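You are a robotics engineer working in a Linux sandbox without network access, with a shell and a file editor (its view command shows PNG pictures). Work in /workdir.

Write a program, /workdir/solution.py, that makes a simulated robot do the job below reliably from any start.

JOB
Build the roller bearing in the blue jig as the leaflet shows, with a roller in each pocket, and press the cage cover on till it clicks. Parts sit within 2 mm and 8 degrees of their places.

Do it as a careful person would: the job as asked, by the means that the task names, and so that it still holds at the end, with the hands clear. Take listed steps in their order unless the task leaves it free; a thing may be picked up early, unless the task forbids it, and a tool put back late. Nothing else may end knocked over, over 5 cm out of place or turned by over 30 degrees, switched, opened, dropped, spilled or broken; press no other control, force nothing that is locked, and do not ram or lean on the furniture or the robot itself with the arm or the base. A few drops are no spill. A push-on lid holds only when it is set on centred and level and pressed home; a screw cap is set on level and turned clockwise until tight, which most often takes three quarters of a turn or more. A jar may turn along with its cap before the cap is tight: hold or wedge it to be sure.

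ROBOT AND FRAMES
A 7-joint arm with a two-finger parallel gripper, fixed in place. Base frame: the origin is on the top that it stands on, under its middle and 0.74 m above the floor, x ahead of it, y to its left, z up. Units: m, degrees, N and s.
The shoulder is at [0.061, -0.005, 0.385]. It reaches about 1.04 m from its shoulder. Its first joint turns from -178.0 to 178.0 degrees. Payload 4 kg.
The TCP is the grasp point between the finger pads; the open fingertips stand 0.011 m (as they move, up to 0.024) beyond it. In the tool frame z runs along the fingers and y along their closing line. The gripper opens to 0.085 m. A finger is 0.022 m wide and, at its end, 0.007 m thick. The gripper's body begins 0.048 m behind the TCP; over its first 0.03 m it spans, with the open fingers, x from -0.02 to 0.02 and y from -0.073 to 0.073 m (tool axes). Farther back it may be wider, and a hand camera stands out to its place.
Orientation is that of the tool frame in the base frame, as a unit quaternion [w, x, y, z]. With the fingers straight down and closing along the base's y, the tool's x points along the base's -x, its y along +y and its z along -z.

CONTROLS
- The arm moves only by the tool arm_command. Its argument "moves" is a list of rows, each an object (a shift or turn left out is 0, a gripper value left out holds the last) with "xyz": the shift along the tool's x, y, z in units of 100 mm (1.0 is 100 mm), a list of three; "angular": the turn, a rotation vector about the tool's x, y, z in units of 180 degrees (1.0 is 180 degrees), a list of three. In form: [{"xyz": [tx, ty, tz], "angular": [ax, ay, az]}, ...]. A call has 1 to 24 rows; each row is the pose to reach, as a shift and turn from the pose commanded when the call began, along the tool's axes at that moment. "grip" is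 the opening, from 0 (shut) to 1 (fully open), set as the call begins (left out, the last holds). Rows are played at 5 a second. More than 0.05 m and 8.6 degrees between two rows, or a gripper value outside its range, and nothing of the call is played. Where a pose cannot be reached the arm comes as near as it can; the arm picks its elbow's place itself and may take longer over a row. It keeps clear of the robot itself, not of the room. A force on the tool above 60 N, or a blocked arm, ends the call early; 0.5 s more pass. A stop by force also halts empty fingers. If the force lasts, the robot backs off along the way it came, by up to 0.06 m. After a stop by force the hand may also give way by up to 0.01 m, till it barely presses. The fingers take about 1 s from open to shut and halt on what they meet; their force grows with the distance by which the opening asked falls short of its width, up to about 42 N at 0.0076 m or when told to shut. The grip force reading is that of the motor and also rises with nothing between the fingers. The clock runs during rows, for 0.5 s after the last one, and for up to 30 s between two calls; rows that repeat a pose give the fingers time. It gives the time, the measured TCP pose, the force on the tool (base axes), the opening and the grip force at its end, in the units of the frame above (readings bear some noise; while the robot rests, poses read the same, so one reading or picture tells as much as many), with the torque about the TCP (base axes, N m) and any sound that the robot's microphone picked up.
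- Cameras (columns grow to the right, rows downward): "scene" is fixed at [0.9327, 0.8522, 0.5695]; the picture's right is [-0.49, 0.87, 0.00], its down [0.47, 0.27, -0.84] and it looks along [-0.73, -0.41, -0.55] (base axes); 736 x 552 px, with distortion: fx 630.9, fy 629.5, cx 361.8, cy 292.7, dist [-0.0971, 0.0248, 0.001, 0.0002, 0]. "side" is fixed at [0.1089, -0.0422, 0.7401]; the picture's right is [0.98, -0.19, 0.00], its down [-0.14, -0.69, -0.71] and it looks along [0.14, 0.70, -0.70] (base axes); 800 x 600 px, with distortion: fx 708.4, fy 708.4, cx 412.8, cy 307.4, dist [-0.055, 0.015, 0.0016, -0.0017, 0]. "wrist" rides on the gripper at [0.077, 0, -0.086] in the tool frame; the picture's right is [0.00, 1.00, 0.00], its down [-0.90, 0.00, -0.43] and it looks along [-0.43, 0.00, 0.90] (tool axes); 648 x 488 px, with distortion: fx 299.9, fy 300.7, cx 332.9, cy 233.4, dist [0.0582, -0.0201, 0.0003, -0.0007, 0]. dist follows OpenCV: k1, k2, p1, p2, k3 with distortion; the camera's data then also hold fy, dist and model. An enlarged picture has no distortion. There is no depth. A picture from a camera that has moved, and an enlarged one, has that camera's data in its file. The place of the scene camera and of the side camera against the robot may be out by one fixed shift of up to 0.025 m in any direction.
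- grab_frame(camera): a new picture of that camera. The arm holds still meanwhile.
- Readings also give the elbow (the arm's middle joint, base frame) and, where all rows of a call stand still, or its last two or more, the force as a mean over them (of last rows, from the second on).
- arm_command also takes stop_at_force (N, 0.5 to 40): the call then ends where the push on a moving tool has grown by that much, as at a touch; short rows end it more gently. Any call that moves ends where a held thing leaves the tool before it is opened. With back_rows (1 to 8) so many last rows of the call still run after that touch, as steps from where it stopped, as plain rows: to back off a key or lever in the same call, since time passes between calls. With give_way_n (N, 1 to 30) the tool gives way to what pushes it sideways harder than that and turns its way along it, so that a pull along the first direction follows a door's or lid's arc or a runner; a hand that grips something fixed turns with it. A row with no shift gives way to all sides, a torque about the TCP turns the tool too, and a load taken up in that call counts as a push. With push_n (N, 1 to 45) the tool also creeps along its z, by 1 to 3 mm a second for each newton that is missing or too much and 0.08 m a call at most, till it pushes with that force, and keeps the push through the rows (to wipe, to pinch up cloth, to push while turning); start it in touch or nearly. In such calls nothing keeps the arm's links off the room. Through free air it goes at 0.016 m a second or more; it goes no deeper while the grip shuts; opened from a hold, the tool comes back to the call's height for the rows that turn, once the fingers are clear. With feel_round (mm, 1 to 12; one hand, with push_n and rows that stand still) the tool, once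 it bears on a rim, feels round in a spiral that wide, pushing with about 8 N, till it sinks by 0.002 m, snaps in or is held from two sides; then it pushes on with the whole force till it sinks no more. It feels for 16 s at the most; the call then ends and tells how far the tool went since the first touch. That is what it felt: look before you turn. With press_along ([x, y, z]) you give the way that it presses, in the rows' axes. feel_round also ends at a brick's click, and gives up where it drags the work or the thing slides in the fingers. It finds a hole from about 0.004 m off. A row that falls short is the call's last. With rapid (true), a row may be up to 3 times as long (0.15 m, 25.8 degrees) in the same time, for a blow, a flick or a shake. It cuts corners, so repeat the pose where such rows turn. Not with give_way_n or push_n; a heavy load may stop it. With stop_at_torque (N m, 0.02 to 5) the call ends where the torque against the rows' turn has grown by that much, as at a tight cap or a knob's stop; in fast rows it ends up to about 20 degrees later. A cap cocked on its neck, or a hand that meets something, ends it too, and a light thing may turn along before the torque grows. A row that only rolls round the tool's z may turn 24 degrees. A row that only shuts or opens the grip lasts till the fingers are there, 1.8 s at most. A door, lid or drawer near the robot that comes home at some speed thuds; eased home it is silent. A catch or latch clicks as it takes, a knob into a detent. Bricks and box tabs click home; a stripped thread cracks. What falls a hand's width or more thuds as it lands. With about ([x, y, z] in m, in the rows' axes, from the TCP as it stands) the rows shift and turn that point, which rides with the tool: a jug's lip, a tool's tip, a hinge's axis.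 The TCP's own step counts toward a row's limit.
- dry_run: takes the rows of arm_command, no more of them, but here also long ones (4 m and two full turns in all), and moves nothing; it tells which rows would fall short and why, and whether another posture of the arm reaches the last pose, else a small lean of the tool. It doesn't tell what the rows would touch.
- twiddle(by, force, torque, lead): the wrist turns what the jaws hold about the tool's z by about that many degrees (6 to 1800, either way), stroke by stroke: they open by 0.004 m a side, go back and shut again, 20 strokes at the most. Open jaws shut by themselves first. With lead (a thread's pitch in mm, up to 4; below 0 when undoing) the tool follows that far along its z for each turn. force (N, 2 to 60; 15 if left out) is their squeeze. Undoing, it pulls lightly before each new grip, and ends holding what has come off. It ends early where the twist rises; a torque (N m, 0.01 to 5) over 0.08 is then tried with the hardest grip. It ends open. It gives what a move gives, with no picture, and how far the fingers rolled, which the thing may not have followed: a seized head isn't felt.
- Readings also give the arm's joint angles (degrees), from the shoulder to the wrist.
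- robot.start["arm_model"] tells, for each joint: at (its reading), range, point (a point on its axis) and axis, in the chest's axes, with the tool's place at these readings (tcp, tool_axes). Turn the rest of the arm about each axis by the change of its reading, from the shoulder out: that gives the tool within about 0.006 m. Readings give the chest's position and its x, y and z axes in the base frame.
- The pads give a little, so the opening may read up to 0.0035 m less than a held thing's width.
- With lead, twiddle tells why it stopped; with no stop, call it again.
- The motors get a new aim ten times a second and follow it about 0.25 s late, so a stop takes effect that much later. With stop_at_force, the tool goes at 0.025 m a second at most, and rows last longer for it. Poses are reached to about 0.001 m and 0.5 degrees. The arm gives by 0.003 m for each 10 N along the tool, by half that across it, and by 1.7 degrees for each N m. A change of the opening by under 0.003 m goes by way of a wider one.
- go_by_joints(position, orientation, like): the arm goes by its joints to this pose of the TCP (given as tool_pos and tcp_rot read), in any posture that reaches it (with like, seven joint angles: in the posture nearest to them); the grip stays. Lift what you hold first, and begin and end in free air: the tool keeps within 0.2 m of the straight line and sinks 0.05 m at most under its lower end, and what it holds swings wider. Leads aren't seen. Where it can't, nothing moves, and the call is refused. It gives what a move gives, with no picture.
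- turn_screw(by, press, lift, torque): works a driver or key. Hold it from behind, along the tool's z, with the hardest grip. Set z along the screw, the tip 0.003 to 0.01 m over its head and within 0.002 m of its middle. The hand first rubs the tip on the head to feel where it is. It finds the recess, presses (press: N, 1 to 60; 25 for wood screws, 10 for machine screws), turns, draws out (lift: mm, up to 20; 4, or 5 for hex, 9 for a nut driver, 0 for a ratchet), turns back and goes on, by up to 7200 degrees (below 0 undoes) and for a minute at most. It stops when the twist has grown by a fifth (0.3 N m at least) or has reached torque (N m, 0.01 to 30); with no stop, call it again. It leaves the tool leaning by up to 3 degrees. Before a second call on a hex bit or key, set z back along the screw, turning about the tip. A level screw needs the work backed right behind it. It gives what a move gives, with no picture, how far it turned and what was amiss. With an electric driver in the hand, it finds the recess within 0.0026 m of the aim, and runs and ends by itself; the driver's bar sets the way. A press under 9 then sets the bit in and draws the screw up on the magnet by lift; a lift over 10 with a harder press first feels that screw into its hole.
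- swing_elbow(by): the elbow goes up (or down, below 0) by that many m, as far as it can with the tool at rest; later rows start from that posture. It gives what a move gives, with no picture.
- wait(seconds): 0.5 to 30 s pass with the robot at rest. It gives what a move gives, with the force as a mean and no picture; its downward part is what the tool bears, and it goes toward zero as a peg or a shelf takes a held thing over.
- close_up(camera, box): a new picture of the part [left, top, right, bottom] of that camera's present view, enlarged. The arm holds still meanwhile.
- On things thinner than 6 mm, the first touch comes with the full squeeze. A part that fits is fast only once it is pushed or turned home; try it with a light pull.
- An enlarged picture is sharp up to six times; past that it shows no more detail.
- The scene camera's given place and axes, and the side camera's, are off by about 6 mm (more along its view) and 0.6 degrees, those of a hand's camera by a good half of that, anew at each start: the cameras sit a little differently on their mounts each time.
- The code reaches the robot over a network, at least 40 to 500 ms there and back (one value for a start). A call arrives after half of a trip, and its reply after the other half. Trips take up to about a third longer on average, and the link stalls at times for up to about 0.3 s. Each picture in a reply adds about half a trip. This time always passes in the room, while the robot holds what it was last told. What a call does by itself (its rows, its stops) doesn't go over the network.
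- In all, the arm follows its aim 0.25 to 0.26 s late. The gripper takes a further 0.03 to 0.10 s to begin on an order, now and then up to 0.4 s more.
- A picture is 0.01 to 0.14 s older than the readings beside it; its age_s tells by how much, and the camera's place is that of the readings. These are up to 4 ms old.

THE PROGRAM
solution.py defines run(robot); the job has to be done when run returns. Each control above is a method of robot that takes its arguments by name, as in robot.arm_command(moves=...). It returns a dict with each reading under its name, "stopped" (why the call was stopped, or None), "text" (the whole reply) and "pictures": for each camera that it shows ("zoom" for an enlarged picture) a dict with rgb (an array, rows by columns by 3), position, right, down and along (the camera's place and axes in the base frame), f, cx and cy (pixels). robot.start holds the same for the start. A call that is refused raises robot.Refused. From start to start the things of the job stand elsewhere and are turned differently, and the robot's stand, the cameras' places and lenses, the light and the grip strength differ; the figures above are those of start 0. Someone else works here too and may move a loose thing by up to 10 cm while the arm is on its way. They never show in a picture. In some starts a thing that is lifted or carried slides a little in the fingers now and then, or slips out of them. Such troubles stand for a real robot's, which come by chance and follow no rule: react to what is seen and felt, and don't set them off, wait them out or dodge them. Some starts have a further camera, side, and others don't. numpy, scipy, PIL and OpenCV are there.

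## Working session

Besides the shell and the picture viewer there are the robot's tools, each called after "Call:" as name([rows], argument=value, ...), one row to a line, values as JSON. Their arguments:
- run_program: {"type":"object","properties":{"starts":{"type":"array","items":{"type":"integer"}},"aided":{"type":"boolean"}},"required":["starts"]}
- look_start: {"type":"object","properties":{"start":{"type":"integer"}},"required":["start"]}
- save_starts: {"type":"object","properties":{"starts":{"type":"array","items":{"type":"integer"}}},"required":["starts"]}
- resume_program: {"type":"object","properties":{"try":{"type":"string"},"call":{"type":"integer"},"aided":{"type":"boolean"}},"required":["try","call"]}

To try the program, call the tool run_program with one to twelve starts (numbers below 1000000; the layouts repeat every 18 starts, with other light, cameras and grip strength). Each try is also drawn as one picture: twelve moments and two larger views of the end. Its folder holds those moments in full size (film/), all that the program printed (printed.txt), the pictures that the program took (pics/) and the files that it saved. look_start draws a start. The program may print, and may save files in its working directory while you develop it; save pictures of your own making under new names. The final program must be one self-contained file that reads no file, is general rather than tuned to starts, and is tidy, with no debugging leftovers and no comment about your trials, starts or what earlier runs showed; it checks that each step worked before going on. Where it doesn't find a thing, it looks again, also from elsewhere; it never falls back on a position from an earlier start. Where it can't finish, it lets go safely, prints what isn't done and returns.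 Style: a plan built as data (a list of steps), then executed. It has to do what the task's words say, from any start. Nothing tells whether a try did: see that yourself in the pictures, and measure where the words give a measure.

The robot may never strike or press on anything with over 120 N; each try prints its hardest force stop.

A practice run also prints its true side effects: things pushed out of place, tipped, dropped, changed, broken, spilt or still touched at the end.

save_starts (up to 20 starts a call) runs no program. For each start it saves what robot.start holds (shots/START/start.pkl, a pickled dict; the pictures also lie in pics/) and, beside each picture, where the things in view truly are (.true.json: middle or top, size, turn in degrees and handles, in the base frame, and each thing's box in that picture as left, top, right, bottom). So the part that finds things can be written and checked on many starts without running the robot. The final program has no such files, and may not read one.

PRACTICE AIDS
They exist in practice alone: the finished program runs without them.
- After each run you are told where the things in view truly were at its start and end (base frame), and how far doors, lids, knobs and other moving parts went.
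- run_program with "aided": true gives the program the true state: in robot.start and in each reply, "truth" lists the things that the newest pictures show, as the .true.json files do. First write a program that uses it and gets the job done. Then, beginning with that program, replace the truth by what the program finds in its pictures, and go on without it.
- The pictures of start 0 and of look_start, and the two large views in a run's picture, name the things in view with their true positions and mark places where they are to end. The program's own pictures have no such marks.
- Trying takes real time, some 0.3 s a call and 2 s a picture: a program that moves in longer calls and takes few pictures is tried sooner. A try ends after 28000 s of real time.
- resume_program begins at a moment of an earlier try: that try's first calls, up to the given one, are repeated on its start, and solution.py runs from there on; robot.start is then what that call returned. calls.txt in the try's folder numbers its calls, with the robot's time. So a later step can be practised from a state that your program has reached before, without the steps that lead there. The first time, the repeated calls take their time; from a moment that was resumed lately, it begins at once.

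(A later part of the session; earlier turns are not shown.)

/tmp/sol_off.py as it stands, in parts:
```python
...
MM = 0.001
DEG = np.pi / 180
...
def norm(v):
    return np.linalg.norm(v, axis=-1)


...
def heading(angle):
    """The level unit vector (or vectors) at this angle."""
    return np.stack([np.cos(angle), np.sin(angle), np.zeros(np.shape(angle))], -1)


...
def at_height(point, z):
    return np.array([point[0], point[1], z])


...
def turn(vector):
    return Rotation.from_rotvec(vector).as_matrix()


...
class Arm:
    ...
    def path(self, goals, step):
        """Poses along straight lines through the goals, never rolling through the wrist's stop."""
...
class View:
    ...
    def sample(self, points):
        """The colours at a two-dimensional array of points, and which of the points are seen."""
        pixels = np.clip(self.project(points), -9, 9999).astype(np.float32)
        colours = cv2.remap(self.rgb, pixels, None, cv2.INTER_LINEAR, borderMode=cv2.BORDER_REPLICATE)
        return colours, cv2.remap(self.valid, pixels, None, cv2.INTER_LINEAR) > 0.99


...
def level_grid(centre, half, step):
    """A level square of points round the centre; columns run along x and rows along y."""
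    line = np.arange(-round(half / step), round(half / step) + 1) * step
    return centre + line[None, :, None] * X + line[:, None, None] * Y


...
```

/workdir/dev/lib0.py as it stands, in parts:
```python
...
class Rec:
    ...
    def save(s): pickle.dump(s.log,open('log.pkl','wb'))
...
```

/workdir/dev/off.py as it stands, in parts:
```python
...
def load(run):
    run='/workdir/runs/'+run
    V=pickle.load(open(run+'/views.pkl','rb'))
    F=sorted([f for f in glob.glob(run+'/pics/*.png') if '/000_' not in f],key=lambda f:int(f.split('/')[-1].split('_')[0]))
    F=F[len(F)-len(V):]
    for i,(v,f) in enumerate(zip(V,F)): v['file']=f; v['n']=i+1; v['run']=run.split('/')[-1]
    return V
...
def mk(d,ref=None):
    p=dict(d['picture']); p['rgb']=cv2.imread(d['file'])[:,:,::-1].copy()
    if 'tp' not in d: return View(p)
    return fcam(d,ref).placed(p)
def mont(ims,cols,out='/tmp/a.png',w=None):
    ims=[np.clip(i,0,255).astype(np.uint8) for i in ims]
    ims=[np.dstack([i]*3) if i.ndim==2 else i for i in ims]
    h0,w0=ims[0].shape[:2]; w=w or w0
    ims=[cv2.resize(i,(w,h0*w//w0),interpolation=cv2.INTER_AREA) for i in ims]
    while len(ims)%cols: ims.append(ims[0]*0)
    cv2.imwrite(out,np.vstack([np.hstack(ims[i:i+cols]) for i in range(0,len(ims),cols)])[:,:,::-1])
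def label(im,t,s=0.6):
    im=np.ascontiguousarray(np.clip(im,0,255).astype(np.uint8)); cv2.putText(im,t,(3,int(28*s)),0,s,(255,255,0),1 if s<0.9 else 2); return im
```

Call:
run_program(starts=[0,15,8,1,5,9,12,13,17,3], aided=true)

```text
start 0: the program ran to its end; ended at 79 s after 81 calls; force stops 0; side effects: none; picture: runs/006_start0/film.png
truly, at the start (base frame, m): outer ring middle [0.136, 0.333, 0.014], turned -136.0 degrees; brass cage middle [0.046, 0.544, 0.012], turned 118.0 degrees; steel roller middle [0.092, 0.458, 0.01], turned -121.0 degrees; steel roller middle [0.176, 0.393, 0.01], turned 24.0 degrees; steel roller middle [0.226, 0.642, 0.01], turned -65.0 degrees; steel roller middle [0.198, 0.692, 0.01], turned -75.0 degrees; steel roller middle [0.447, 0.564, 0.01], turned 104.0 degrees; steel roller middle [0.416, 0.65, 0.01], turned 90.0 degrees; steel roller middle [0.195, 0.626, 0.007], turned -85.0 degrees; steel roller middle [0.401, 0.798, 0.01], turned 90.0 degrees; inner ring middle [0.007, 0.384, 0.017], turned 150.0 degrees; bronze cage cover middle [0.45, 0.734, 0.017], turned 81.0 degrees; drilled beech board middle [0.383, 0.555, 0.008], turned 71.0 degrees
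truly, at the end (base frame, m): outer ring middle [0.136, 0.333, 0.014], turned -136.0 degrees; brass cage middle [0.046, 0.544, 0.012], turned 118.0 degrees; steel roller middle [0.092, 0.458, 0.01], turned -121.0 degrees; steel roller middle [0.176, 0.393, 0.01], turned 24.0 degrees; steel roller middle [0.226, 0.642, 0.01], turned -65.0 degrees; steel roller middle [0.198, 0.692, 0.01], turned -75.0 degrees; steel roller middle [0.447, 0.564, 0.01], turned 104.0 degrees; steel roller middle [0.416, 0.65, 0.01], turned 90.0 degrees; steel roller middle [0.195, 0.626, 0.007], turned -85.0 degrees; steel roller middle [0.401, 0.798, 0.01], turned 90.0 degrees; inner ring middle [0.007, 0.384, 0.017], turned 150.0 degrees; bronze cage cover middle [0.45, 0.734, 0.017], turned 81.0 degrees; ribbed beech block middle [0.45, 0.734, 0.007], turned 81.0 degrees; drilled beech board middle [0.383, 0.555, 0.008], turned 71.0 degrees; small orange bin middle [0.217, 1.112, 0.05], turned 49.0 degrees; pink grinding wheel middle [0.769, 0.886, 0.074], turned 45.0 degrees

start 15: the program ran to its end; ended at 88 s after 81 calls; force stops 0; side effects: none; picture: runs/006_start15/film.png
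truly, at the start (base frame, m): outer ring middle [0.316, 0.204, 0.014], turned -141.0 degrees; brass cage middle [0.333, 0.368, 0.012], turned 144.0 degrees; steel roller middle [0.753, 0.137, 0.01], turned 56.0 degrees; steel roller middle [0.605, 0.355, 0.01], turned -176.0 degrees; steel roller middle [0.859, 0.188, 0.01], turned 91.0 degrees; steel roller middle [0.941, 0.275, 0.01], turned 16.0 degrees; steel roller middle [0.719, 0.107, 0.01], turned -2.0 degrees; steel roller middle [0.393, 0.296, 0.01], turned -29.0 degrees; steel roller middle [0.537, 0.145, 0.01], turned 150.0 degrees; steel roller middle [0.644, 0.301, 0.01], turned 36.0 degrees; inner ring middle [0.217, 0.047, 0.017], turned 37.0 degrees; bronze cage cover middle [0.9, 0.154, 0.017], turned -22.0 degrees; leaflet middle [0.547, 0.562, 0.133], turned 5.0 degrees; bronze guide bush middle [0.087, 0.242, 0.013], turned 0.0 degrees; drilled beech board middle [0.71, 0.212, 0.008], turned 0.0 degrees
truly, at the end (base frame, m): outer ring middle [0.316, 0.204, 0.014], turned -141.0 degrees; brass cage middle [0.333, 0.368, 0.012], turned 144.0 degrees; steel roller middle [0.753, 0.137, 0.01], turned 56.0 degrees; steel roller middle [0.605, 0.355, 0.01], turned -176.0 degrees; steel roller middle [0.859, 0.188, 0.01], turned 91.0 degrees; steel roller middle [0.941, 0.275, 0.01], turned 16.0 degrees; steel roller middle [0.719, 0.107, 0.01], turned -2.0 degrees; steel roller middle [0.393, 0.296, 0.01], turned -29.0 degrees; steel roller middle [0.537, 0.145, 0.01], turned 150.0 degrees; steel roller middle [0.644, 0.301, 0.01], turned 36.0 degrees; inner ring middle [0.217, 0.047, 0.017], turned 37.0 degrees; bronze cage cover middle [0.9, 0.154, 0.017], turned -22.0 degrees; ribbed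 beech block middle [0.9, 0.154, 0.007], turned -22.0 degrees; drilled beech board middle [0.71, 0.212, 0.008], turned 0.0 degrees; pink grinding wheel middle [1.17, 0.082, 0.074], turned 0.0 degrees; wheel cradle middle [1.17, 0.082, 0.022], turned 0.0 degrees

start 8: the program ran to its end; ended at 87 s after 81 calls; force stops 0; side effects: none; picture: runs/006_start8/film.png
truly, at the start (base frame, m): outer ring middle [0.471, 0.345, 0.014], turned -50.0 degrees; brass cage middle [0.28, 0.364, 0.012], turned 167.0 degrees; steel roller middle [0.584, 0.306, 0.01], turned 91.0 degrees; steel roller middle [0.701, 0.24, 0.01], turned 66.0 degrees; steel roller middle [0.835, 0.256, 0.01], turned -71.0 degrees; steel roller middle [0.626, 0.095, 0.01], turned 101.0 degrees; steel roller middle [0.372, 0.147, 0.007], turned 177.0 degrees; steel roller middle [0.673, 0.286, 0.01], turned -5.0 degrees; steel roller middle [0.711, 0.303, 0.01], turned 33.0 degrees; steel roller middle [0.491, 0.165, 0.01], turned 11.0 degrees; inner ring middle [0.285, 0.204, 0.017], turned -151.0 degrees; bronze cage cover middle [0.798, 0.13, 0.017], turned -18.0 degrees; drilled beech board middle [0.6, 0.202, 0.008], turned -3.0 degrees; leaflet middle [0.364, 0.552, 0.133], turned -9.0 degrees
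truly, at the end (base frame, m): outer ring middle [0.471, 0.345, 0.014], turned -50.0 degrees; brass cage middle [0.28, 0.364, 0.012], turned 167.0 degrees; steel roller middle [0.584, 0.306, 0.01], turned 91.0 degrees; steel roller middle [0.701, 0.24, 0.01], turned 66.0 degrees; steel roller middle [0.835, 0.256, 0.01], turned -71.0 degrees; steel roller middle [0.626, 0.095, 0.01], turned 101.0 degrees; steel roller middle [0.372, 0.147, 0.007], turned 177.0 degrees; steel roller middle [0.673, 0.286, 0.01], turned -5.0 degrees; steel roller middle [0.711, 0.303, 0.01], turned 33.0 degrees; steel roller middle [0.491, 0.165, 0.01], turned 11.0 degrees; inner ring middle [0.285, 0.204, 0.017], turned -151.0 degrees; bronze cage cover middle [0.798, 0.13, 0.017], turned -18.0 degrees; ribbed beech block middle [0.798, 0.13, 0.007], turned -18.0 degrees; drilled beech board middle [0.6, 0.202, 0.008], turned -3.0 degrees; wheel cradle middle [1.07, 0.082, 0.022], turned 0.0 degrees; small orange bin middle [0.84, 0.632, 0.05], turned 4.0 degrees

start 1: the program ran to its end; ended at 83 s after 82 calls; force stops 0; side effects: none; picture: runs/006_start1/film.png
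truly, at the start (base frame, m): outer ring middle [0.362, -0.042, 0.014], turned 50.0 degrees; brass cage middle [0.115, -0.231, 0.012], turned 0.0 degrees; steel roller middle [0.3, -0.267, 0.01], turned 74.0 degrees; steel roller middle [0.446, -0.225, 0.018], turned -124.0 degrees; steel roller middle [0.363, -0.14, 0.018], turned -21.0 degrees; steel roller middle [0.512, -0.252, 0.01], turned -155.0 degrees; steel roller middle [0.26, -0.173, 0.01], turned 61.0 degrees; steel roller middle [0.271, -0.21, 0.01], turned 29.0 degrees; steel roller middle [0.834, -0.226, 0.01], turned 25.0 degrees; steel roller middle [0.587, -0.099, 0.01], turned 20.0 degrees; inner ring middle [0.368, -0.32, 0.017], turned -148.0 degrees; bronze cage cover middle [0.77, -0.182, 0.017], turned 1.0 degrees; leaflet middle [0.46, 0.162, 0.133], turned -9.0 degrees; drilled beech board middle [0.61, -0.188, 0.008], turned 0.0 degrees
truly, at the end (base frame, m): outer ring middle [0.362, -0.042, 0.014], turned 50.0 degrees; brass cage middle [0.115, -0.231, 0.012], turned 0.0 degrees; steel roller middle [0.3, -0.267, 0.01], turned 74.0 degrees; steel roller middle [0.446, -0.225, 0.018], turned -124.0 degrees; steel roller middle [0.363, -0.14, 0.018], turned -21.0 degrees; steel roller middle [0.512, -0.252, 0.01], turned -155.0 degrees; steel roller middle [0.26, -0.173, 0.01], turned 61.0 degrees; steel roller middle [0.271, -0.21, 0.01], turned 29.0 degrees; steel roller middle [0.834, -0.226, 0.01], turned 25.0 degrees; steel roller middle [0.587, -0.099, 0.01], turned 20.0 degrees; inner ring middle [0.368, -0.32, 0.017], turned -148.0 degrees; bronze cage cover middle [0.77, -0.182, 0.017], turned 1.0 degrees; ribbed beech block middle [0.77, -0.182, 0.007], turned 1.0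 degrees; drilled beech board middle [0.61, -0.188, 0.008], turned 0.0 degrees; pink grinding wheel middle [1.07, -0.318, 0.074], turned 0.0 degrees; wheel cradle middle [1.07, -0.318, 0.022], turned 0.0 degrees

start 5: the program ran to its end; ended at 84 s after 81 calls; force stops 0; side effects: none; picture: runs/006_start5/film.png
truly, at the start (base frame, m): outer ring middle [0.378, 0.315, 0.014], turned 174.0 degrees; brass cage middle [0.413, 0.097, 0.012], turned 131.0 degrees; steel roller middle [0.703, 0.126, 0.01], turned 151.0 degrees; steel roller middle [0.723, 0.313, 0.01], turned 133.0 degrees; steel roller middle [0.595, 0.225, 0.01], turned 15.0 degrees; steel roller middle [0.693, 0.275, 0.01], turned 113.0 degrees; steel roller middle [0.571, 0.148, 0.01], turned -7.0 degrees; steel roller middle [0.948, 0.142, 0.01], turned -139.0 degrees; steel roller middle [0.905, 0.275, 0.01], turned -88.0 degrees; steel roller middle [0.552, 0.243, 0.018], turned -178.0 degrees; inner ring middle [0.39, 0.201, 0.017], turned -150.0 degrees; bronze cage cover middle [0.817, 0.084, 0.017], turned -20.0 degrees; bronze guide bush middle [0.087, 0.242, 0.013], turned 0.0 degrees; bronze guide bush middle [0.025, 0.242, 0.013], turned 0.0 degrees; leaflet middle [0.564, 0.485, 0.133], turned 3.0 degrees; black press shank middle [-0.061, 0.267, 0.046], turned 0.0 degrees
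truly, at the end (base frame, m): outer ring middle [0.378, 0.315, 0.014], turned 174.0 degrees; brass cage middle [0.413, 0.097, 0.012], turned 131.0 degrees; steel roller middle [0.703, 0.126, 0.01], turned 151.0 degrees; steel roller middle [0.723, 0.313, 0.01], turned 133.0 degrees; steel roller middle [0.595, 0.225, 0.01], turned 15.0 degrees; steel roller middle [0.693, 0.275, 0.01], turned 113.0 degrees; steel roller middle [0.571, 0.148, 0.01], turned -7.0 degrees; steel roller middle [0.948, 0.142, 0.01], turned -139.0 degrees; steel roller middle [0.905, 0.275, 0.01], turned -88.0 degrees; steel roller middle [0.552, 0.243, 0.018], turned -178.0 degrees; inner ring middle [0.39, 0.201, 0.017], turned -150.0 degrees; bronze cage cover middle [0.817, 0.084, 0.017], turned -20.0 degrees; ribbed beech block middle [0.817, 0.084, 0.007], turned -20.0 degrees; drilled beech board middle [0.71, 0.212, 0.008], turned 0.0 degrees; pink grinding wheel middle [1.17, 0.082, 0.074], turned 0.0 degrees; wheel cradle middle [1.17, 0.082, 0.022], turned 0.0 degrees

start 9: the program ran to its end; ended at 109 s after 82 calls; force stops 0; side effects: none; picture: runs/006_start9/film.png
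truly, at the start (base frame, m): outer ring middle [0.289, -0.406, 0.014], turned 123.0 degrees; brass cage middle [0.264, -0.029, 0.012], turned -139.0 degrees; steel roller middle [0.439, -0.199, 0.01], turned -25.0 degrees; steel roller middle [0.616, -0.301, 0.01], turned 149.0 degrees; steel roller middle [0.373, -0.258, 0.01], turned 133.0 degrees; steel roller middle [0.671, -0.139, 0.01], turned -172.0 degrees; steel roller middle [0.354, -0.104, 0.01], turned -91.0 degrees; steel roller middle [0.556, -0.317, 0.01], turned 153.0 degrees; steel roller middle [0.759, -0.121, 0.01], turned -91.0 degrees; steel roller middle [0.485, -0.042, 0.01], turned -175.0 degrees; inner ring middle [0.275, -0.301, 0.017], turned 161.0 degrees; bronze cage cover middle [0.745, -0.288, 0.017], turned -8.0 degrees; leaflet middle [0.364, 0.156, 0.133], turned 1.0 degrees; drilled beech board middle [0.564, -0.159, 0.008], turned -5.0 degrees; small orange bin middle [0.79, 0.232, 0.05], turned 4.0 degrees
truly, at the end (base frame, m): outer ring middle [0.289, -0.406, 0.014], turned 123.0 degrees; brass cage middle [0.264, -0.029, 0.012], turned -139.0 degrees; steel roller middle [0.439, -0.199, 0.01], turned -25.0 degrees; steel roller middle [0.616, -0.301, 0.01], turned 149.0 degrees; steel roller middle [0.373, -0.258, 0.01], turned 133.0 degrees; steel roller middle [0.671, -0.139, 0.01], turned -172.0 degrees; steel roller middle [0.354, -0.104, 0.01], turned -91.0 degrees; steel roller middle [0.556, -0.317, 0.01], turned 153.0 degrees; steel roller middle [0.759, -0.121, 0.01], turned -91.0 degrees; steel roller middle [0.485, -0.042, 0.01], turned -175.0 degrees; inner ring middle [0.275, -0.301, 0.017], turned 161.0 degrees; bronze cage cover middle [0.745, -0.288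, 0.017], turned -8.0 degrees; ribbed beech block middle [0.745, -0.288, 0.007], turned -8.0 degrees; drilled beech board middle [0.564, -0.159, 0.008], turned -5.0 degrees; pink grinding wheel middle [1.02, -0.318, 0.074], turned 0.0 degrees; wheel cradle middle [1.02, -0.318, 0.022], turned 0.0 degrees

start 12: the program ran to its end; ended at 104 s after 81 calls; force stops 0; side effects: none; picture: runs/006_start12/film.png
truly, at the start (base frame, m): outer ring middle [0.104, 0.319, 0.014], turned -52.0 degrees; brass cage middle [0.258, 0.36, 0.012], turned -109.0 degrees; steel roller middle [0.246, 0.196, 0.018], turned -3.0 degrees; steel roller middle [0.589, 0.116, 0.01], turned 59.0 degrees; steel roller middle [0.554, 0.221, 0.01], turned -27.0 degrees; steel roller middle [0.765, 0.24, 0.01], turned -143.0 degrees; steel roller middle [0.735, 0.19, 0.01], turned 21.0 degrees; steel roller middle [0.428, 0.105, 0.01], turned -174.0 degrees; steel roller middle [0.677, 0.142, 0.01], turned 33.0 degrees; steel roller middle [0.62, 0.32, 0.01], turned -120.0 degrees; inner ring middle [0.344, 0.109, 0.017], turned -150.0 degrees; bronze cage cover middle [0.655, 0.243, 0.017], turned 26.0 degrees; drilled beech board middle [0.493, 0.27, 0.008], turned 8.0 degrees; ribbed beech block middle [0.655, 0.243, 0.007], turned 26.0 degrees; leaflet middle [0.268, 0.569, 0.133], turned -3.0 degrees
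truly, at the end (base frame, m): outer ring middle [0.104, 0.319, 0.014], turned -52.0 degrees; brass cage middle [0.258, 0.36, 0.012], turned -109.0 degrees; steel roller middle [0.246, 0.196, 0.018], turned -3.0 degrees; steel roller middle [0.589, 0.116, 0.01], turned 59.0 degrees; steel roller middle [0.554, 0.221, 0.01], turned -27.0 degrees; steel roller middle [0.765, 0.24, 0.01], turned -143.0 degrees; steel roller middle [0.735, 0.19, 0.01], turned 21.0 degrees; steel roller middle [0.428, 0.105, 0.01], turned -174.0 degrees; steel roller middle [0.677, 0.142, 0.01], turned 33.0 degrees; steel roller middle [0.62, 0.32, 0.01], turned -120.0 degrees; inner ring middle [0.344, 0.109, 0.017], turned -150.0 degrees; bronze cage cover middle [0.655, 0.243, 0.017], turned 26.0 degrees; ribbed beech block middle [0.655, 0.243, 0.007], turned 26.0 degrees; pink grinding wheel middle [0.97, 0.082, 0.074], turned 0.0 degrees; wheel cradle middle [0.97, 0.082, 0.022], turned 0.0 degrees; drilled beech board middle [0.493, 0.27, 0.008], turned 8.0 degrees

start 13: the program ran to its end; ended at 94 s after 81 calls; force stops 0; side effects: none; picture: runs/006_start13/film.png
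truly, at the start (base frame, m): outer ring middle [0.338, -0.373, 0.014], turned -67.0 degrees; brass cage middle [0.453, -0.11, 0.012], turned -120.0 degrees; steel roller middle [0.556, -0.163, 0.01], turned -165.0 degrees; steel roller middle [0.539, -0.322, 0.01], turned 130.0 degrees; steel roller middle [0.68, -0.299, 0.01], turned 77.0 degrees; steel roller middle [0.618, -0.161, 0.01], turned 151.0 degrees; steel roller middle [0.282, -0.151, 0.01], turned 46.0 degrees; steel roller middle [0.8, -0.32, 0.01], turned -48.0 degrees; steel roller middle [0.297, -0.188, 0.01], turned 78.0 degrees; steel roller middle [0.357, -0.12, 0.01], turned 36.0 degrees; inner ring middle [0.191, -0.244, 0.017], turned 109.0 degrees; bronze cage cover middle [0.794, -0.144, 0.017], turned 13.0 degrees; round die insert middle [-0.02, -0.278, 0.007], turned 0.0 degrees; bronze guide bush middle [-0.013, -0.208, 0.013], turned 0.0 degrees
truly, at the end (base frame, m): outer ring middle [0.338, -0.373, 0.014], turned -67.0 degrees; brass cage middle [0.453, -0.11, 0.012], turned -120.0 degrees; steel roller middle [0.556, -0.163, 0.01], turned -165.0 degrees; steel roller middle [0.539, -0.322, 0.01], turned 130.0 degrees; steel roller middle [0.68, -0.299, 0.01], turned 77.0 degrees; steel roller middle [0.618, -0.161, 0.01], turned 151.0 degrees; steel roller middle [0.282, -0.151, 0.01], turned 46.0 degrees; steel roller middle [0.8, -0.32, 0.01], turned -48.0 degrees; steel roller middle [0.297, -0.188, 0.01], turned 78.0 degrees; steel roller middle [0.357, -0.12, 0.01], turned 36.0 degrees; inner ring middle [0.191, -0.244, 0.017], turned 109.0 degrees; bronze cage cover middle [0.794, -0.144, 0.017], turned 13.0 degrees; ribbed beech block middle [0.794, -0.144, 0.007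], turned 13.0 degrees; drilled beech board middle [0.61, -0.238, 0.008], turned 0.0 degrees; pink grinding wheel middle [1.07, -0.368, 0.074], turned 0.0 degrees; wheel cradle middle [1.07, -0.368, 0.022], turned 0.0 degrees

start 17: the program ran to its end; ended at 103 s after 81 calls; force stops 0; side effects: none; picture: runs/006_start17/film.png
truly, at the start (base frame, m): outer ring middle [0.34, -0.356, 0.014], turned 61.0 degrees; brass cage middle [0.296, -0.194, 0.012], turned -74.0 degrees; steel roller middle [0.703, -0.269, 0.01], turned 41.0 degrees; steel roller middle [0.89, -0.245, 0.01], turned -116.0 degrees; steel roller middle [0.424, -0.347, 0.01], turned -107.0 degrees; steel roller middle [0.704, -0.359, 0.01], turned -76.0 degrees; steel roller middle [0.417, -0.16, 0.01], turned 118.0 degrees; steel roller middle [0.435, -0.123, 0.01], turned -141.0 degrees; steel roller middle [0.45, -0.301, 0.01], turned 74.0 degrees; steel roller middle [0.559, -0.173, 0.01], turned -36.0 degrees; inner ring middle [0.173, -0.35, 0.017], turned 51.0 degrees; bronze cage cover middle [0.771, -0.374, 0.017], turned 0.0 degrees
truly, at the end (base frame, m): outer ring middle [0.34, -0.356, 0.014], turned 61.0 degrees; brass cage middle [0.296, -0.194, 0.012], turned -74.0 degrees; steel roller middle [0.703, -0.269, 0.01], turned 41.0 degrees; steel roller middle [0.89, -0.245, 0.01], turned -116.0 degrees; steel roller middle [0.424, -0.347, 0.01], turned -107.0 degrees; steel roller middle [0.704, -0.359, 0.01], turned -76.0 degrees; steel roller middle [0.417, -0.16, 0.01], turned 118.0 degrees; steel roller middle [0.435, -0.123, 0.01], turned -141.0 degrees; steel roller middle [0.45, -0.301, 0.01], turned 74.0 degrees; steel roller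 middle [0.559, -0.173, 0.01], turned -36.0 degrees; inner ring middle [0.173, -0.35, 0.017], turned 51.0 degrees; bronze cage cover middle [0.771, -0.374, 0.017], turned 0.0 degrees; ribbed beech block middle [0.771, -0.374, 0.007], turned 0.0 degrees; drilled beech board middle [0.668, -0.215, 0.008], turned 2.0 degrees; pink grinding wheel middle [1.12, -0.368, 0.074], turned 0.0 degrees; wheel cradle middle [1.12, -0.368, 0.022], turned 0.0 degrees

start 3: the program ran to its end; ended at 84 s after 81 calls; force stops 0; side effects: none; picture: runs/006_start3/film.png
truly, at the start (base frame, m): outer ring middle [0.168, -0.326, 0.014], turned -104.0 degrees; brass cage middle [0.305, -0.363, 0.012], turned -115.0 degrees; steel roller middle [0.628, -0.328, 0.01], turned -96.0 degrees; steel roller middle [0.571, -0.164, 0.01], turned -97.0 degrees; steel roller middle [0.48, -0.186, 0.01], turned 9.0 degrees; steel roller middle [0.29, -0.211, 0.018], turned 67.0 degrees; steel roller middle [0.427, -0.356, 0.01], turned -26.0 degrees; steel roller middle [0.586, -0.105, 0.01], turned -25.0 degrees; steel roller middle [0.779, -0.222, 0.01], turned -83.0 degrees; steel roller middle [0.434, -0.288, 0.01], turned -156.0 degrees; inner ring middle [0.208, -0.076, 0.017], turned 29.0 degrees; bronze cage cover middle [0.727, -0.175, 0.017], turned -2.0 degrees
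truly, at the end (base frame, m): outer ring middle [0.168, -0.326, 0.014], turned -104.0 degrees; brass cage middle [0.305, -0.363, 0.012], turned -115.0 degrees; steel roller middle [0.628, -0.328, 0.01], turned -96.0 degrees; steel roller middle [0.571, -0.164, 0.01], turned -97.0 degrees; steel roller middle [0.48, -0.186, 0.01], turned 9.0 degrees; steel roller middle [0.29, -0.211, 0.018], turned 67.0 degrees; steel roller middle [0.427, -0.356, 0.01], turned -26.0 degrees; steel roller middle [0.586, -0.105, 0.01], turned -25.0 degrees; steel roller middle [0.779, -0.222, 0.01], turned -83.0 degrees; steel roller middle [0.434, -0.288, 0.01], turned -156.0 degrees; inner ring middle [0.208, -0.076, 0.017], turned 29.0 degrees; bronze cage cover middle [0.727, -0.175, 0.017], turned -2.0 degrees; ribbed beech block middle [0.727, -0.175, 0.007], turned -2.0 degrees; drilled beech board middle [0.562, -0.25, 0.008], turned -4.0 degrees; pink grinding wheel middle [1.02, -0.368, 0.074], turned 0.0 degrees; wheel cradle middle [1.02, -0.368, 0.022], turned 0.0 degrees
```

```bash
cd /workdir; for d in runs/006*; do echo $d; tail -n +3 $d/debug.txt | cut -c1-300; done
```

```text
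runs/006_start0
[17|v8] calib 34 [1.05 1.31 2.83] [-0.1   0.33  0.14] 0.11 [199.88 507.31   0.  ] 45.20
runs/006_start1
[18|v8] calib 29 [-1.75  0.07 -1.42] [ 0.04  0.18 -0.22] 0.10 [ 399.88 -182.88    0.  ] 180.45
runs/006_start12
[17|v8] calib 30 [-1.25 -2.31 -0.24] [-0.12  0.25 -0.27] 0.14 [299.85 217.24   0.  ] 180.10
runs/006_start13
[17|v8] calib 26 [ 0.44 -2.65 -0.03] [ 0.3   0.24 -0.2 ] 0.16 [ 399.87 -232.95    0.  ] 180.43
runs/006_start15
[17|v8] calib 34 [ 0.37  2.62 -3.27] [0.42 0.18 0.38] 0.14 [500.01 217.3    0.  ] 180.02
runs/006_start17
[17|v8] calib 32 [-2.77 -1.81  0.59] [0.25 0.08 0.02] 0.11 [ 449.89 -233.2     0.  ] 179.48
runs/006_start3
[17|v8] calib 31 [-0.8   4.39 -1.36] [0.12 0.24 0.57] 0.13 [ 349.77 -232.85    0.  ] 179.37
runs/006_start5
[17|v8] calib 29 [ 0.3  -0.62 -0.49] [-0.01  0.05  0.47] 0.11 [499.94 216.95   0.  ] 179.64
runs/006_start8
[17|v8] calib 29 [ 0.42 -2.33  1.92] [0.54 0.4  0.04] 0.12 [399.75 216.83   0.  ] 180.14
runs/006_start9
[18|v8] calib 27 [0.03 4.46 4.52] [-0.03 -0.01  1.16] 0.10 [ 349.88 -182.64    0.  ] -1.01
```

```bash
cd /workdir; cat > /tmp/c.py <<'E'
import sys; sys.path.insert(0,'dev')
from off import *
ims=[];cl=[]
for r in ('006_start13','006_start9'):
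  for d in load(r):
    if d['kind'] in('first','survey'):
        v=mk(d); ims.append(v.rgb*(0.6+0.4*v.valid[...,None]))
mont(ims,4,w=480)
for r in ('006_start8','006_start9','006_start17','006_start13'):
  for d in [d for d in load(r) if d['kind']=='close'][1::2]:
        v=mk(d); cl.append(v.rgb[:,80:-80])
mont(cl,8,'/tmp/b.png',w=240)
E
python3 /tmp/c.py
```

```text
(no output)
```

View /tmp/a.png

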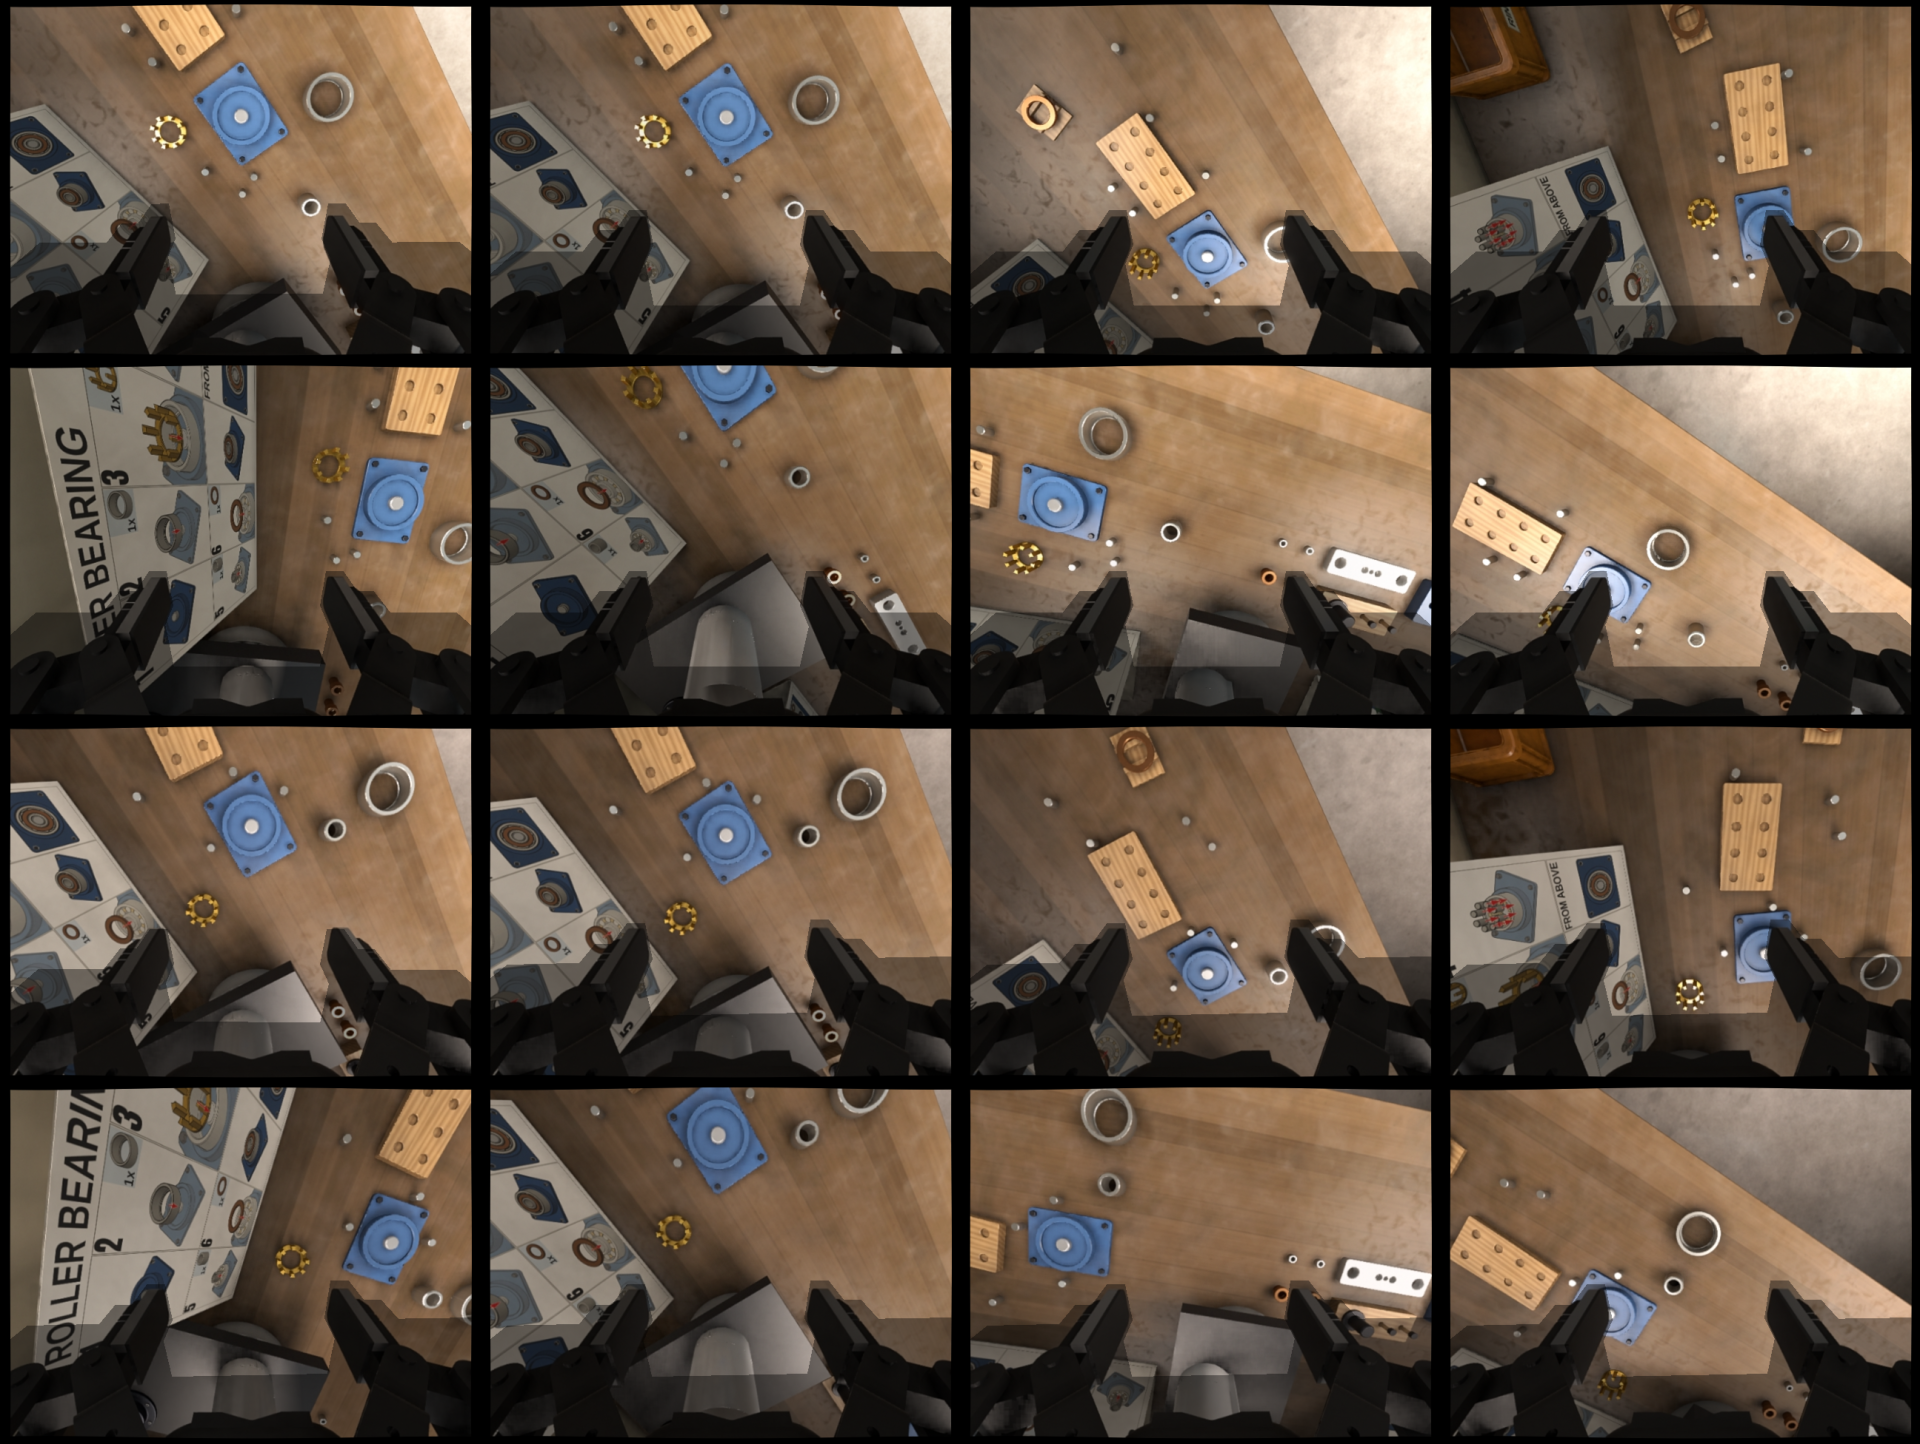

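View /tmp/b.png

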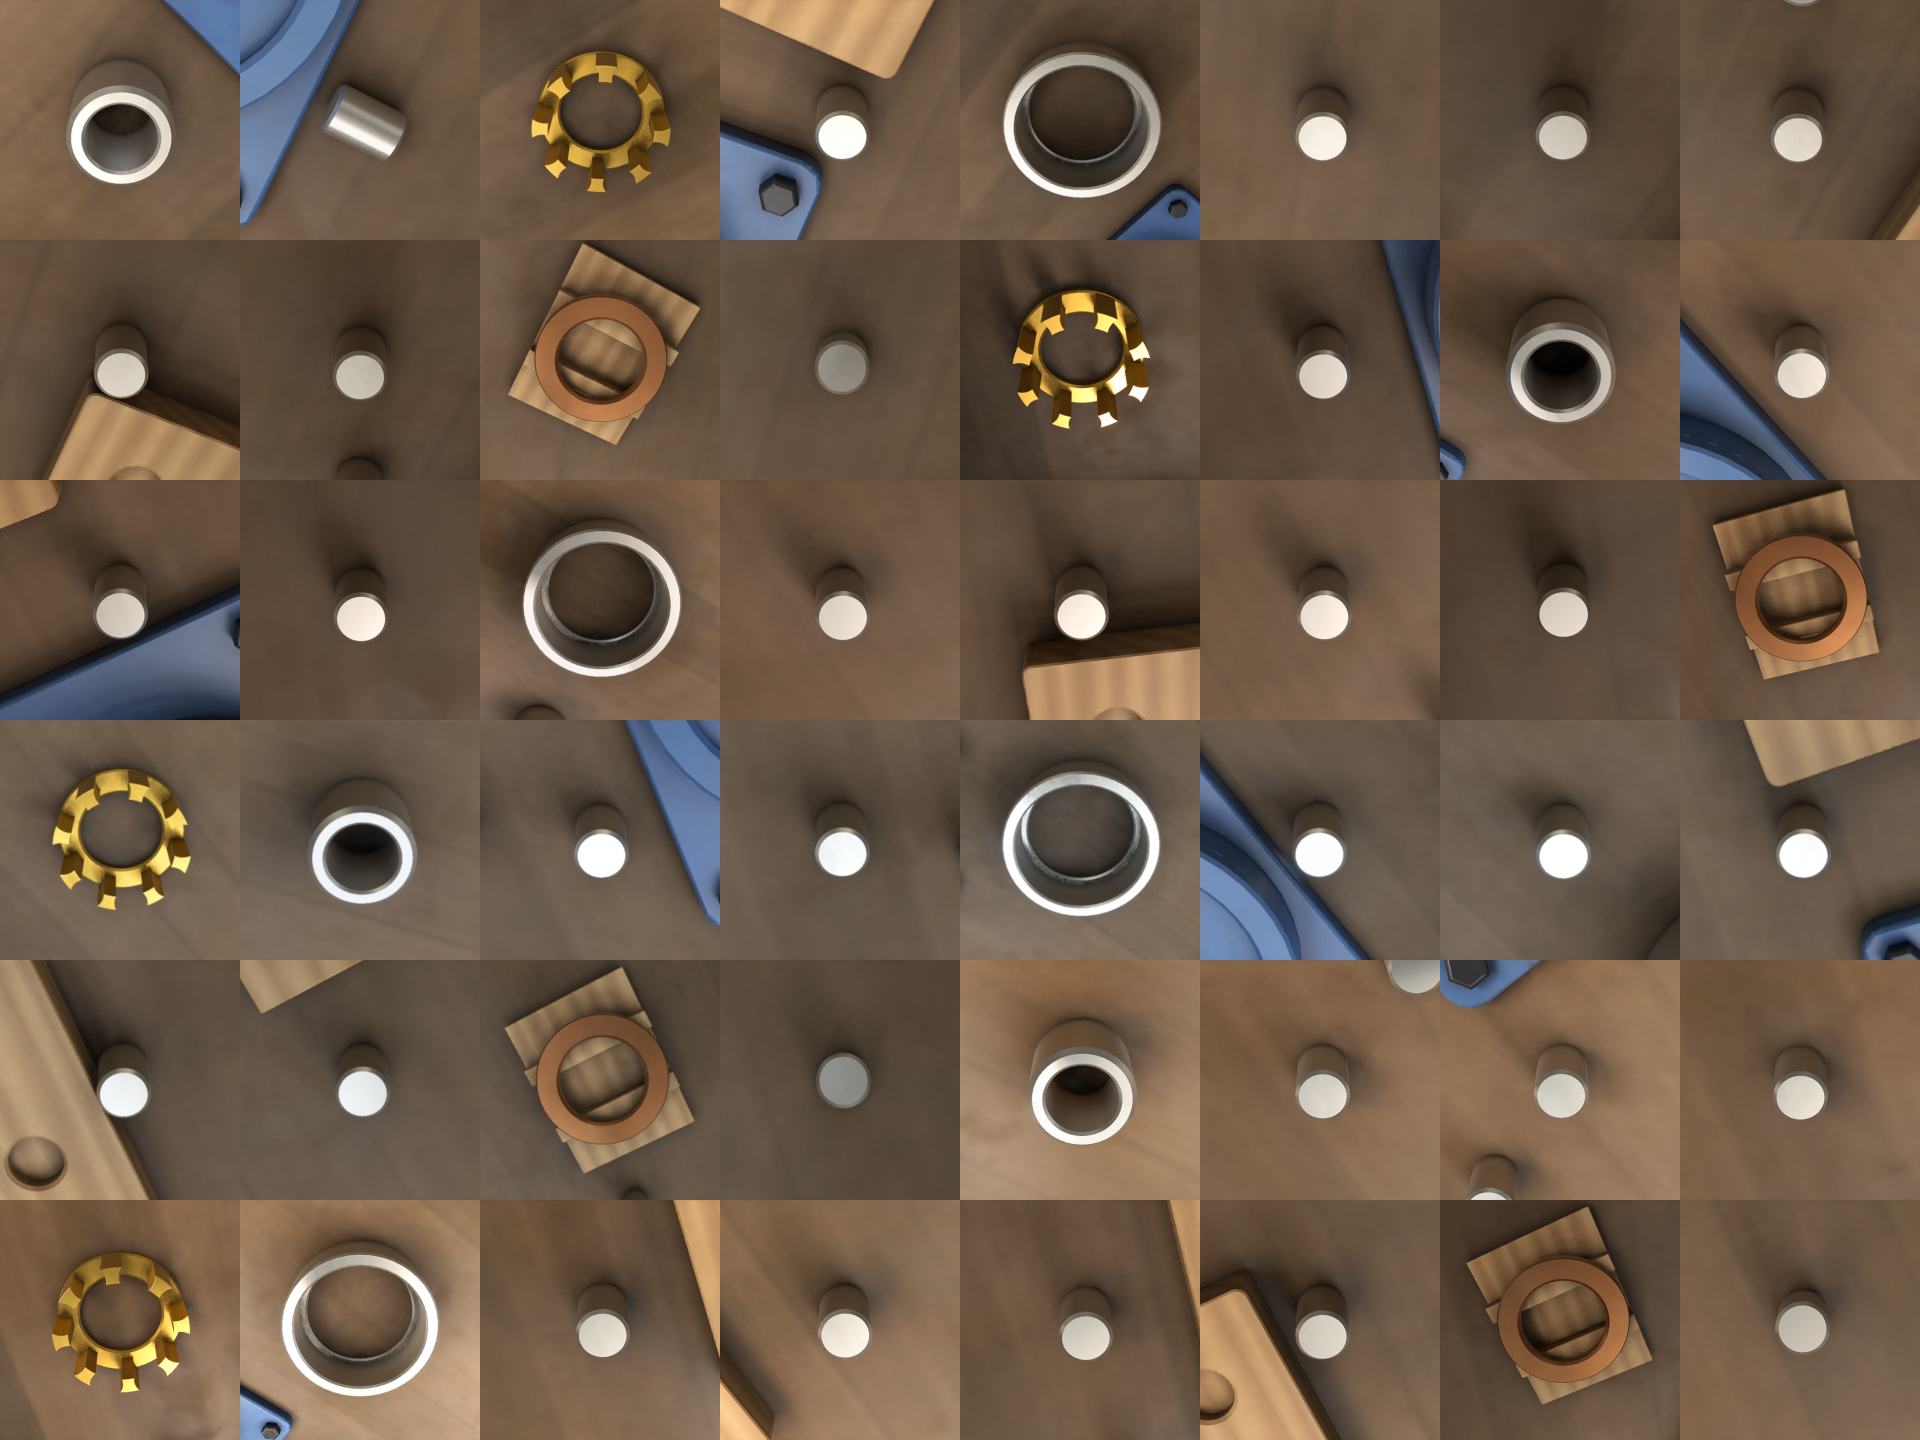

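```bash
cd /workdir; cat > /tmp/c.py <<'E'
import sys; sys.path.insert(0,'dev')
from off import *
from scipy.optimize import minimize
runs=[os.path.basename(r) for r in sorted(glob.glob('runs/006*'))]
th=np.arange(120)*3*DEG
def prof(v,c,z,rs):
    col,s=v.sample(at_height(c,z)+rs[None,:,None]*heading(th)[:,None,:]); g=norm(np.gradient(col,axis=1))*s; return np.sqrt(g).mean(0)
out=[];cg=[]
for name,r0,r1,z0,z1,rt,zt in (('outer ring',26,42,-2,31,(32,40),28),('inner ring',8,24,2,35,(11,19),33),('bronze cage cover',16,32,-3,30,(18,30),20),('brass cage',16,32,-2,31,(17,30),2.5),('steel roller',0,16,-2,31,(5,8),20),('jig',37,53,0,33,(38,44),23),('jig',5,21,0,33,(38,44),23)):
    rs=np.arange(r0,r1,0.05)*MM; zs=np.arange(z1,z0,-0.25)*MM; A=0
    for r in runs[:6]:
        L=load(r)
        if name=='jig': D=[d for d in L if d['kind']=='calib'][1:6]; c=L[9]['jig'][0]; V=[mk(d,L[-1]) for d in D]
        else:
            D=[d for d in L if d['kind']=='close' and d['thing']['name']==name and d['thing']['centre'][2] not in(.018,.007)][:2]; c=np.array(D[0]['thing']['centre']); V=[mk(d) for d in D]
            rr=np.arange(*rt,0.1)*MM
            f=lambda x:-(sum(prof(v,c+at_height(x,0)*MM,zt*MM,rr) for v in V)**4).sum()
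            c=c+at_height(minimize(f,[0,0],method='Nelder-Mead',options=dict(initial_simplex=[[0,0],[.4,0],[0,.4]],xatol=.02,fatol=1e9)).x,0)*MM
        A=A+np.array([sum(prof(v,c,z,rs) for v in V) for z in zs])
        if name=='brass cage':
            for v in V:
                g=level_grid(np.zeros(3),.033,.0001)@turn(D[0]['thing']['yaw']*DEG*Z).T+at_height(c,.024); cg.append(v.sample(g)[0])
    pk=np.argwhere((A==ndimage.maximum_filter(A,(9,13))))
    pk=sorted(pk,key=lambda p:-A[tuple(p)])[:9]
    print(name,[(round(float(rs[j]/MM),2),round(float(zs[i]/MM),2),int(A[i,j]/A.max()*100)) for i,j in pk])
    out.append(label(np.dstack([cv2.resize((A-A.min())/np.ptp(A)*255,(320,660))]*3),name))
out=np.hstack([cv2.resize(o,(192,396)) for o in out]); m=np.mean(cg,0); m[::50,::2]=255; m[::2,::50]=255
mont([np.hstack([np.vstack([out,np.zeros((661-396,out.shape[1],3))]),m])],1)
np.save('/tmp/cg.npy',np.mean(cg,0))
E
python3 /tmp/c.py
```

```text
outer ring [(38.85, 28.0, 100), (34.1, 27.75, 95), (39.75, 26.5, 67), (33.15, 26.75, 66), (29.5, 2.75, 60), (30.5, 4.0, 57), (29.3, 6.25, 46), (37.8, 20.75, 40), (36.9, 21.75, 38)]
inner ring [(16.85, 33.0, 100), (13.4, 33.0, 94), (12.4, 32.0, 67), (18.4, 30.25, 48), (15.45, 28.5, 36), (15.0, 27.25, 35), (16.85, 26.5, 33), (10.25, 24.75, 31), (9.8, 23.75, 31)]
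bronze cage cover [(28.7, 19.75, 100), (20.15, 20.0, 86), (18.8, 15.75, 64), (19.0, 18.75, 62), (17.85, 24.5, 49), (18.8, 28.25, 41), (16.5, 4.75, 41), (16.15, 3.5, 41), (16.0, 21.25, 39)]
brass cage [(20.05, 3.5, 100), (19.15, 2.25, 95), (22.45, 23.75, 79), (29.15, 23.5, 78), (29.2, 2.5, 75), (22.85, 13.0, 61), (20.6, 17.5, 60), (16.5, 10.25, 58), (25.8, 8.5, 56)]
steel roller [(6.1, 20.0, 100), (6.8, 18.5, 57), (0.0, 5.25, 47), (0.8, 6.75, 37), (0.0, 30.5, 35), (0.0, 8.0, 33), (0.9, 31.0, 31), (0.8, 3.5, 29), (2.8, 27.0, 25)]
jig [(40.15, 23.25, 100), (41.55, 25.0, 94), (40.15, 20.0, 87), (40.85, 19.25, 85), (49.65, 23.75, 81), (48.9, 25.0, 81), (39.35, 27.25, 74), (42.3, 21.0, 62), (43.3, 16.5, 60)]
jig [(12.15, 27.0, 100), (10.55, 28.25, 97), (12.55, 21.75, 73), (11.75, 32.25, 67), (11.15, 18.0, 59), (5.0, 4.5, 41), (5.0, 10.5, 41), (6.7, 8.25, 40), (8.1, 12.25, 39)]
```

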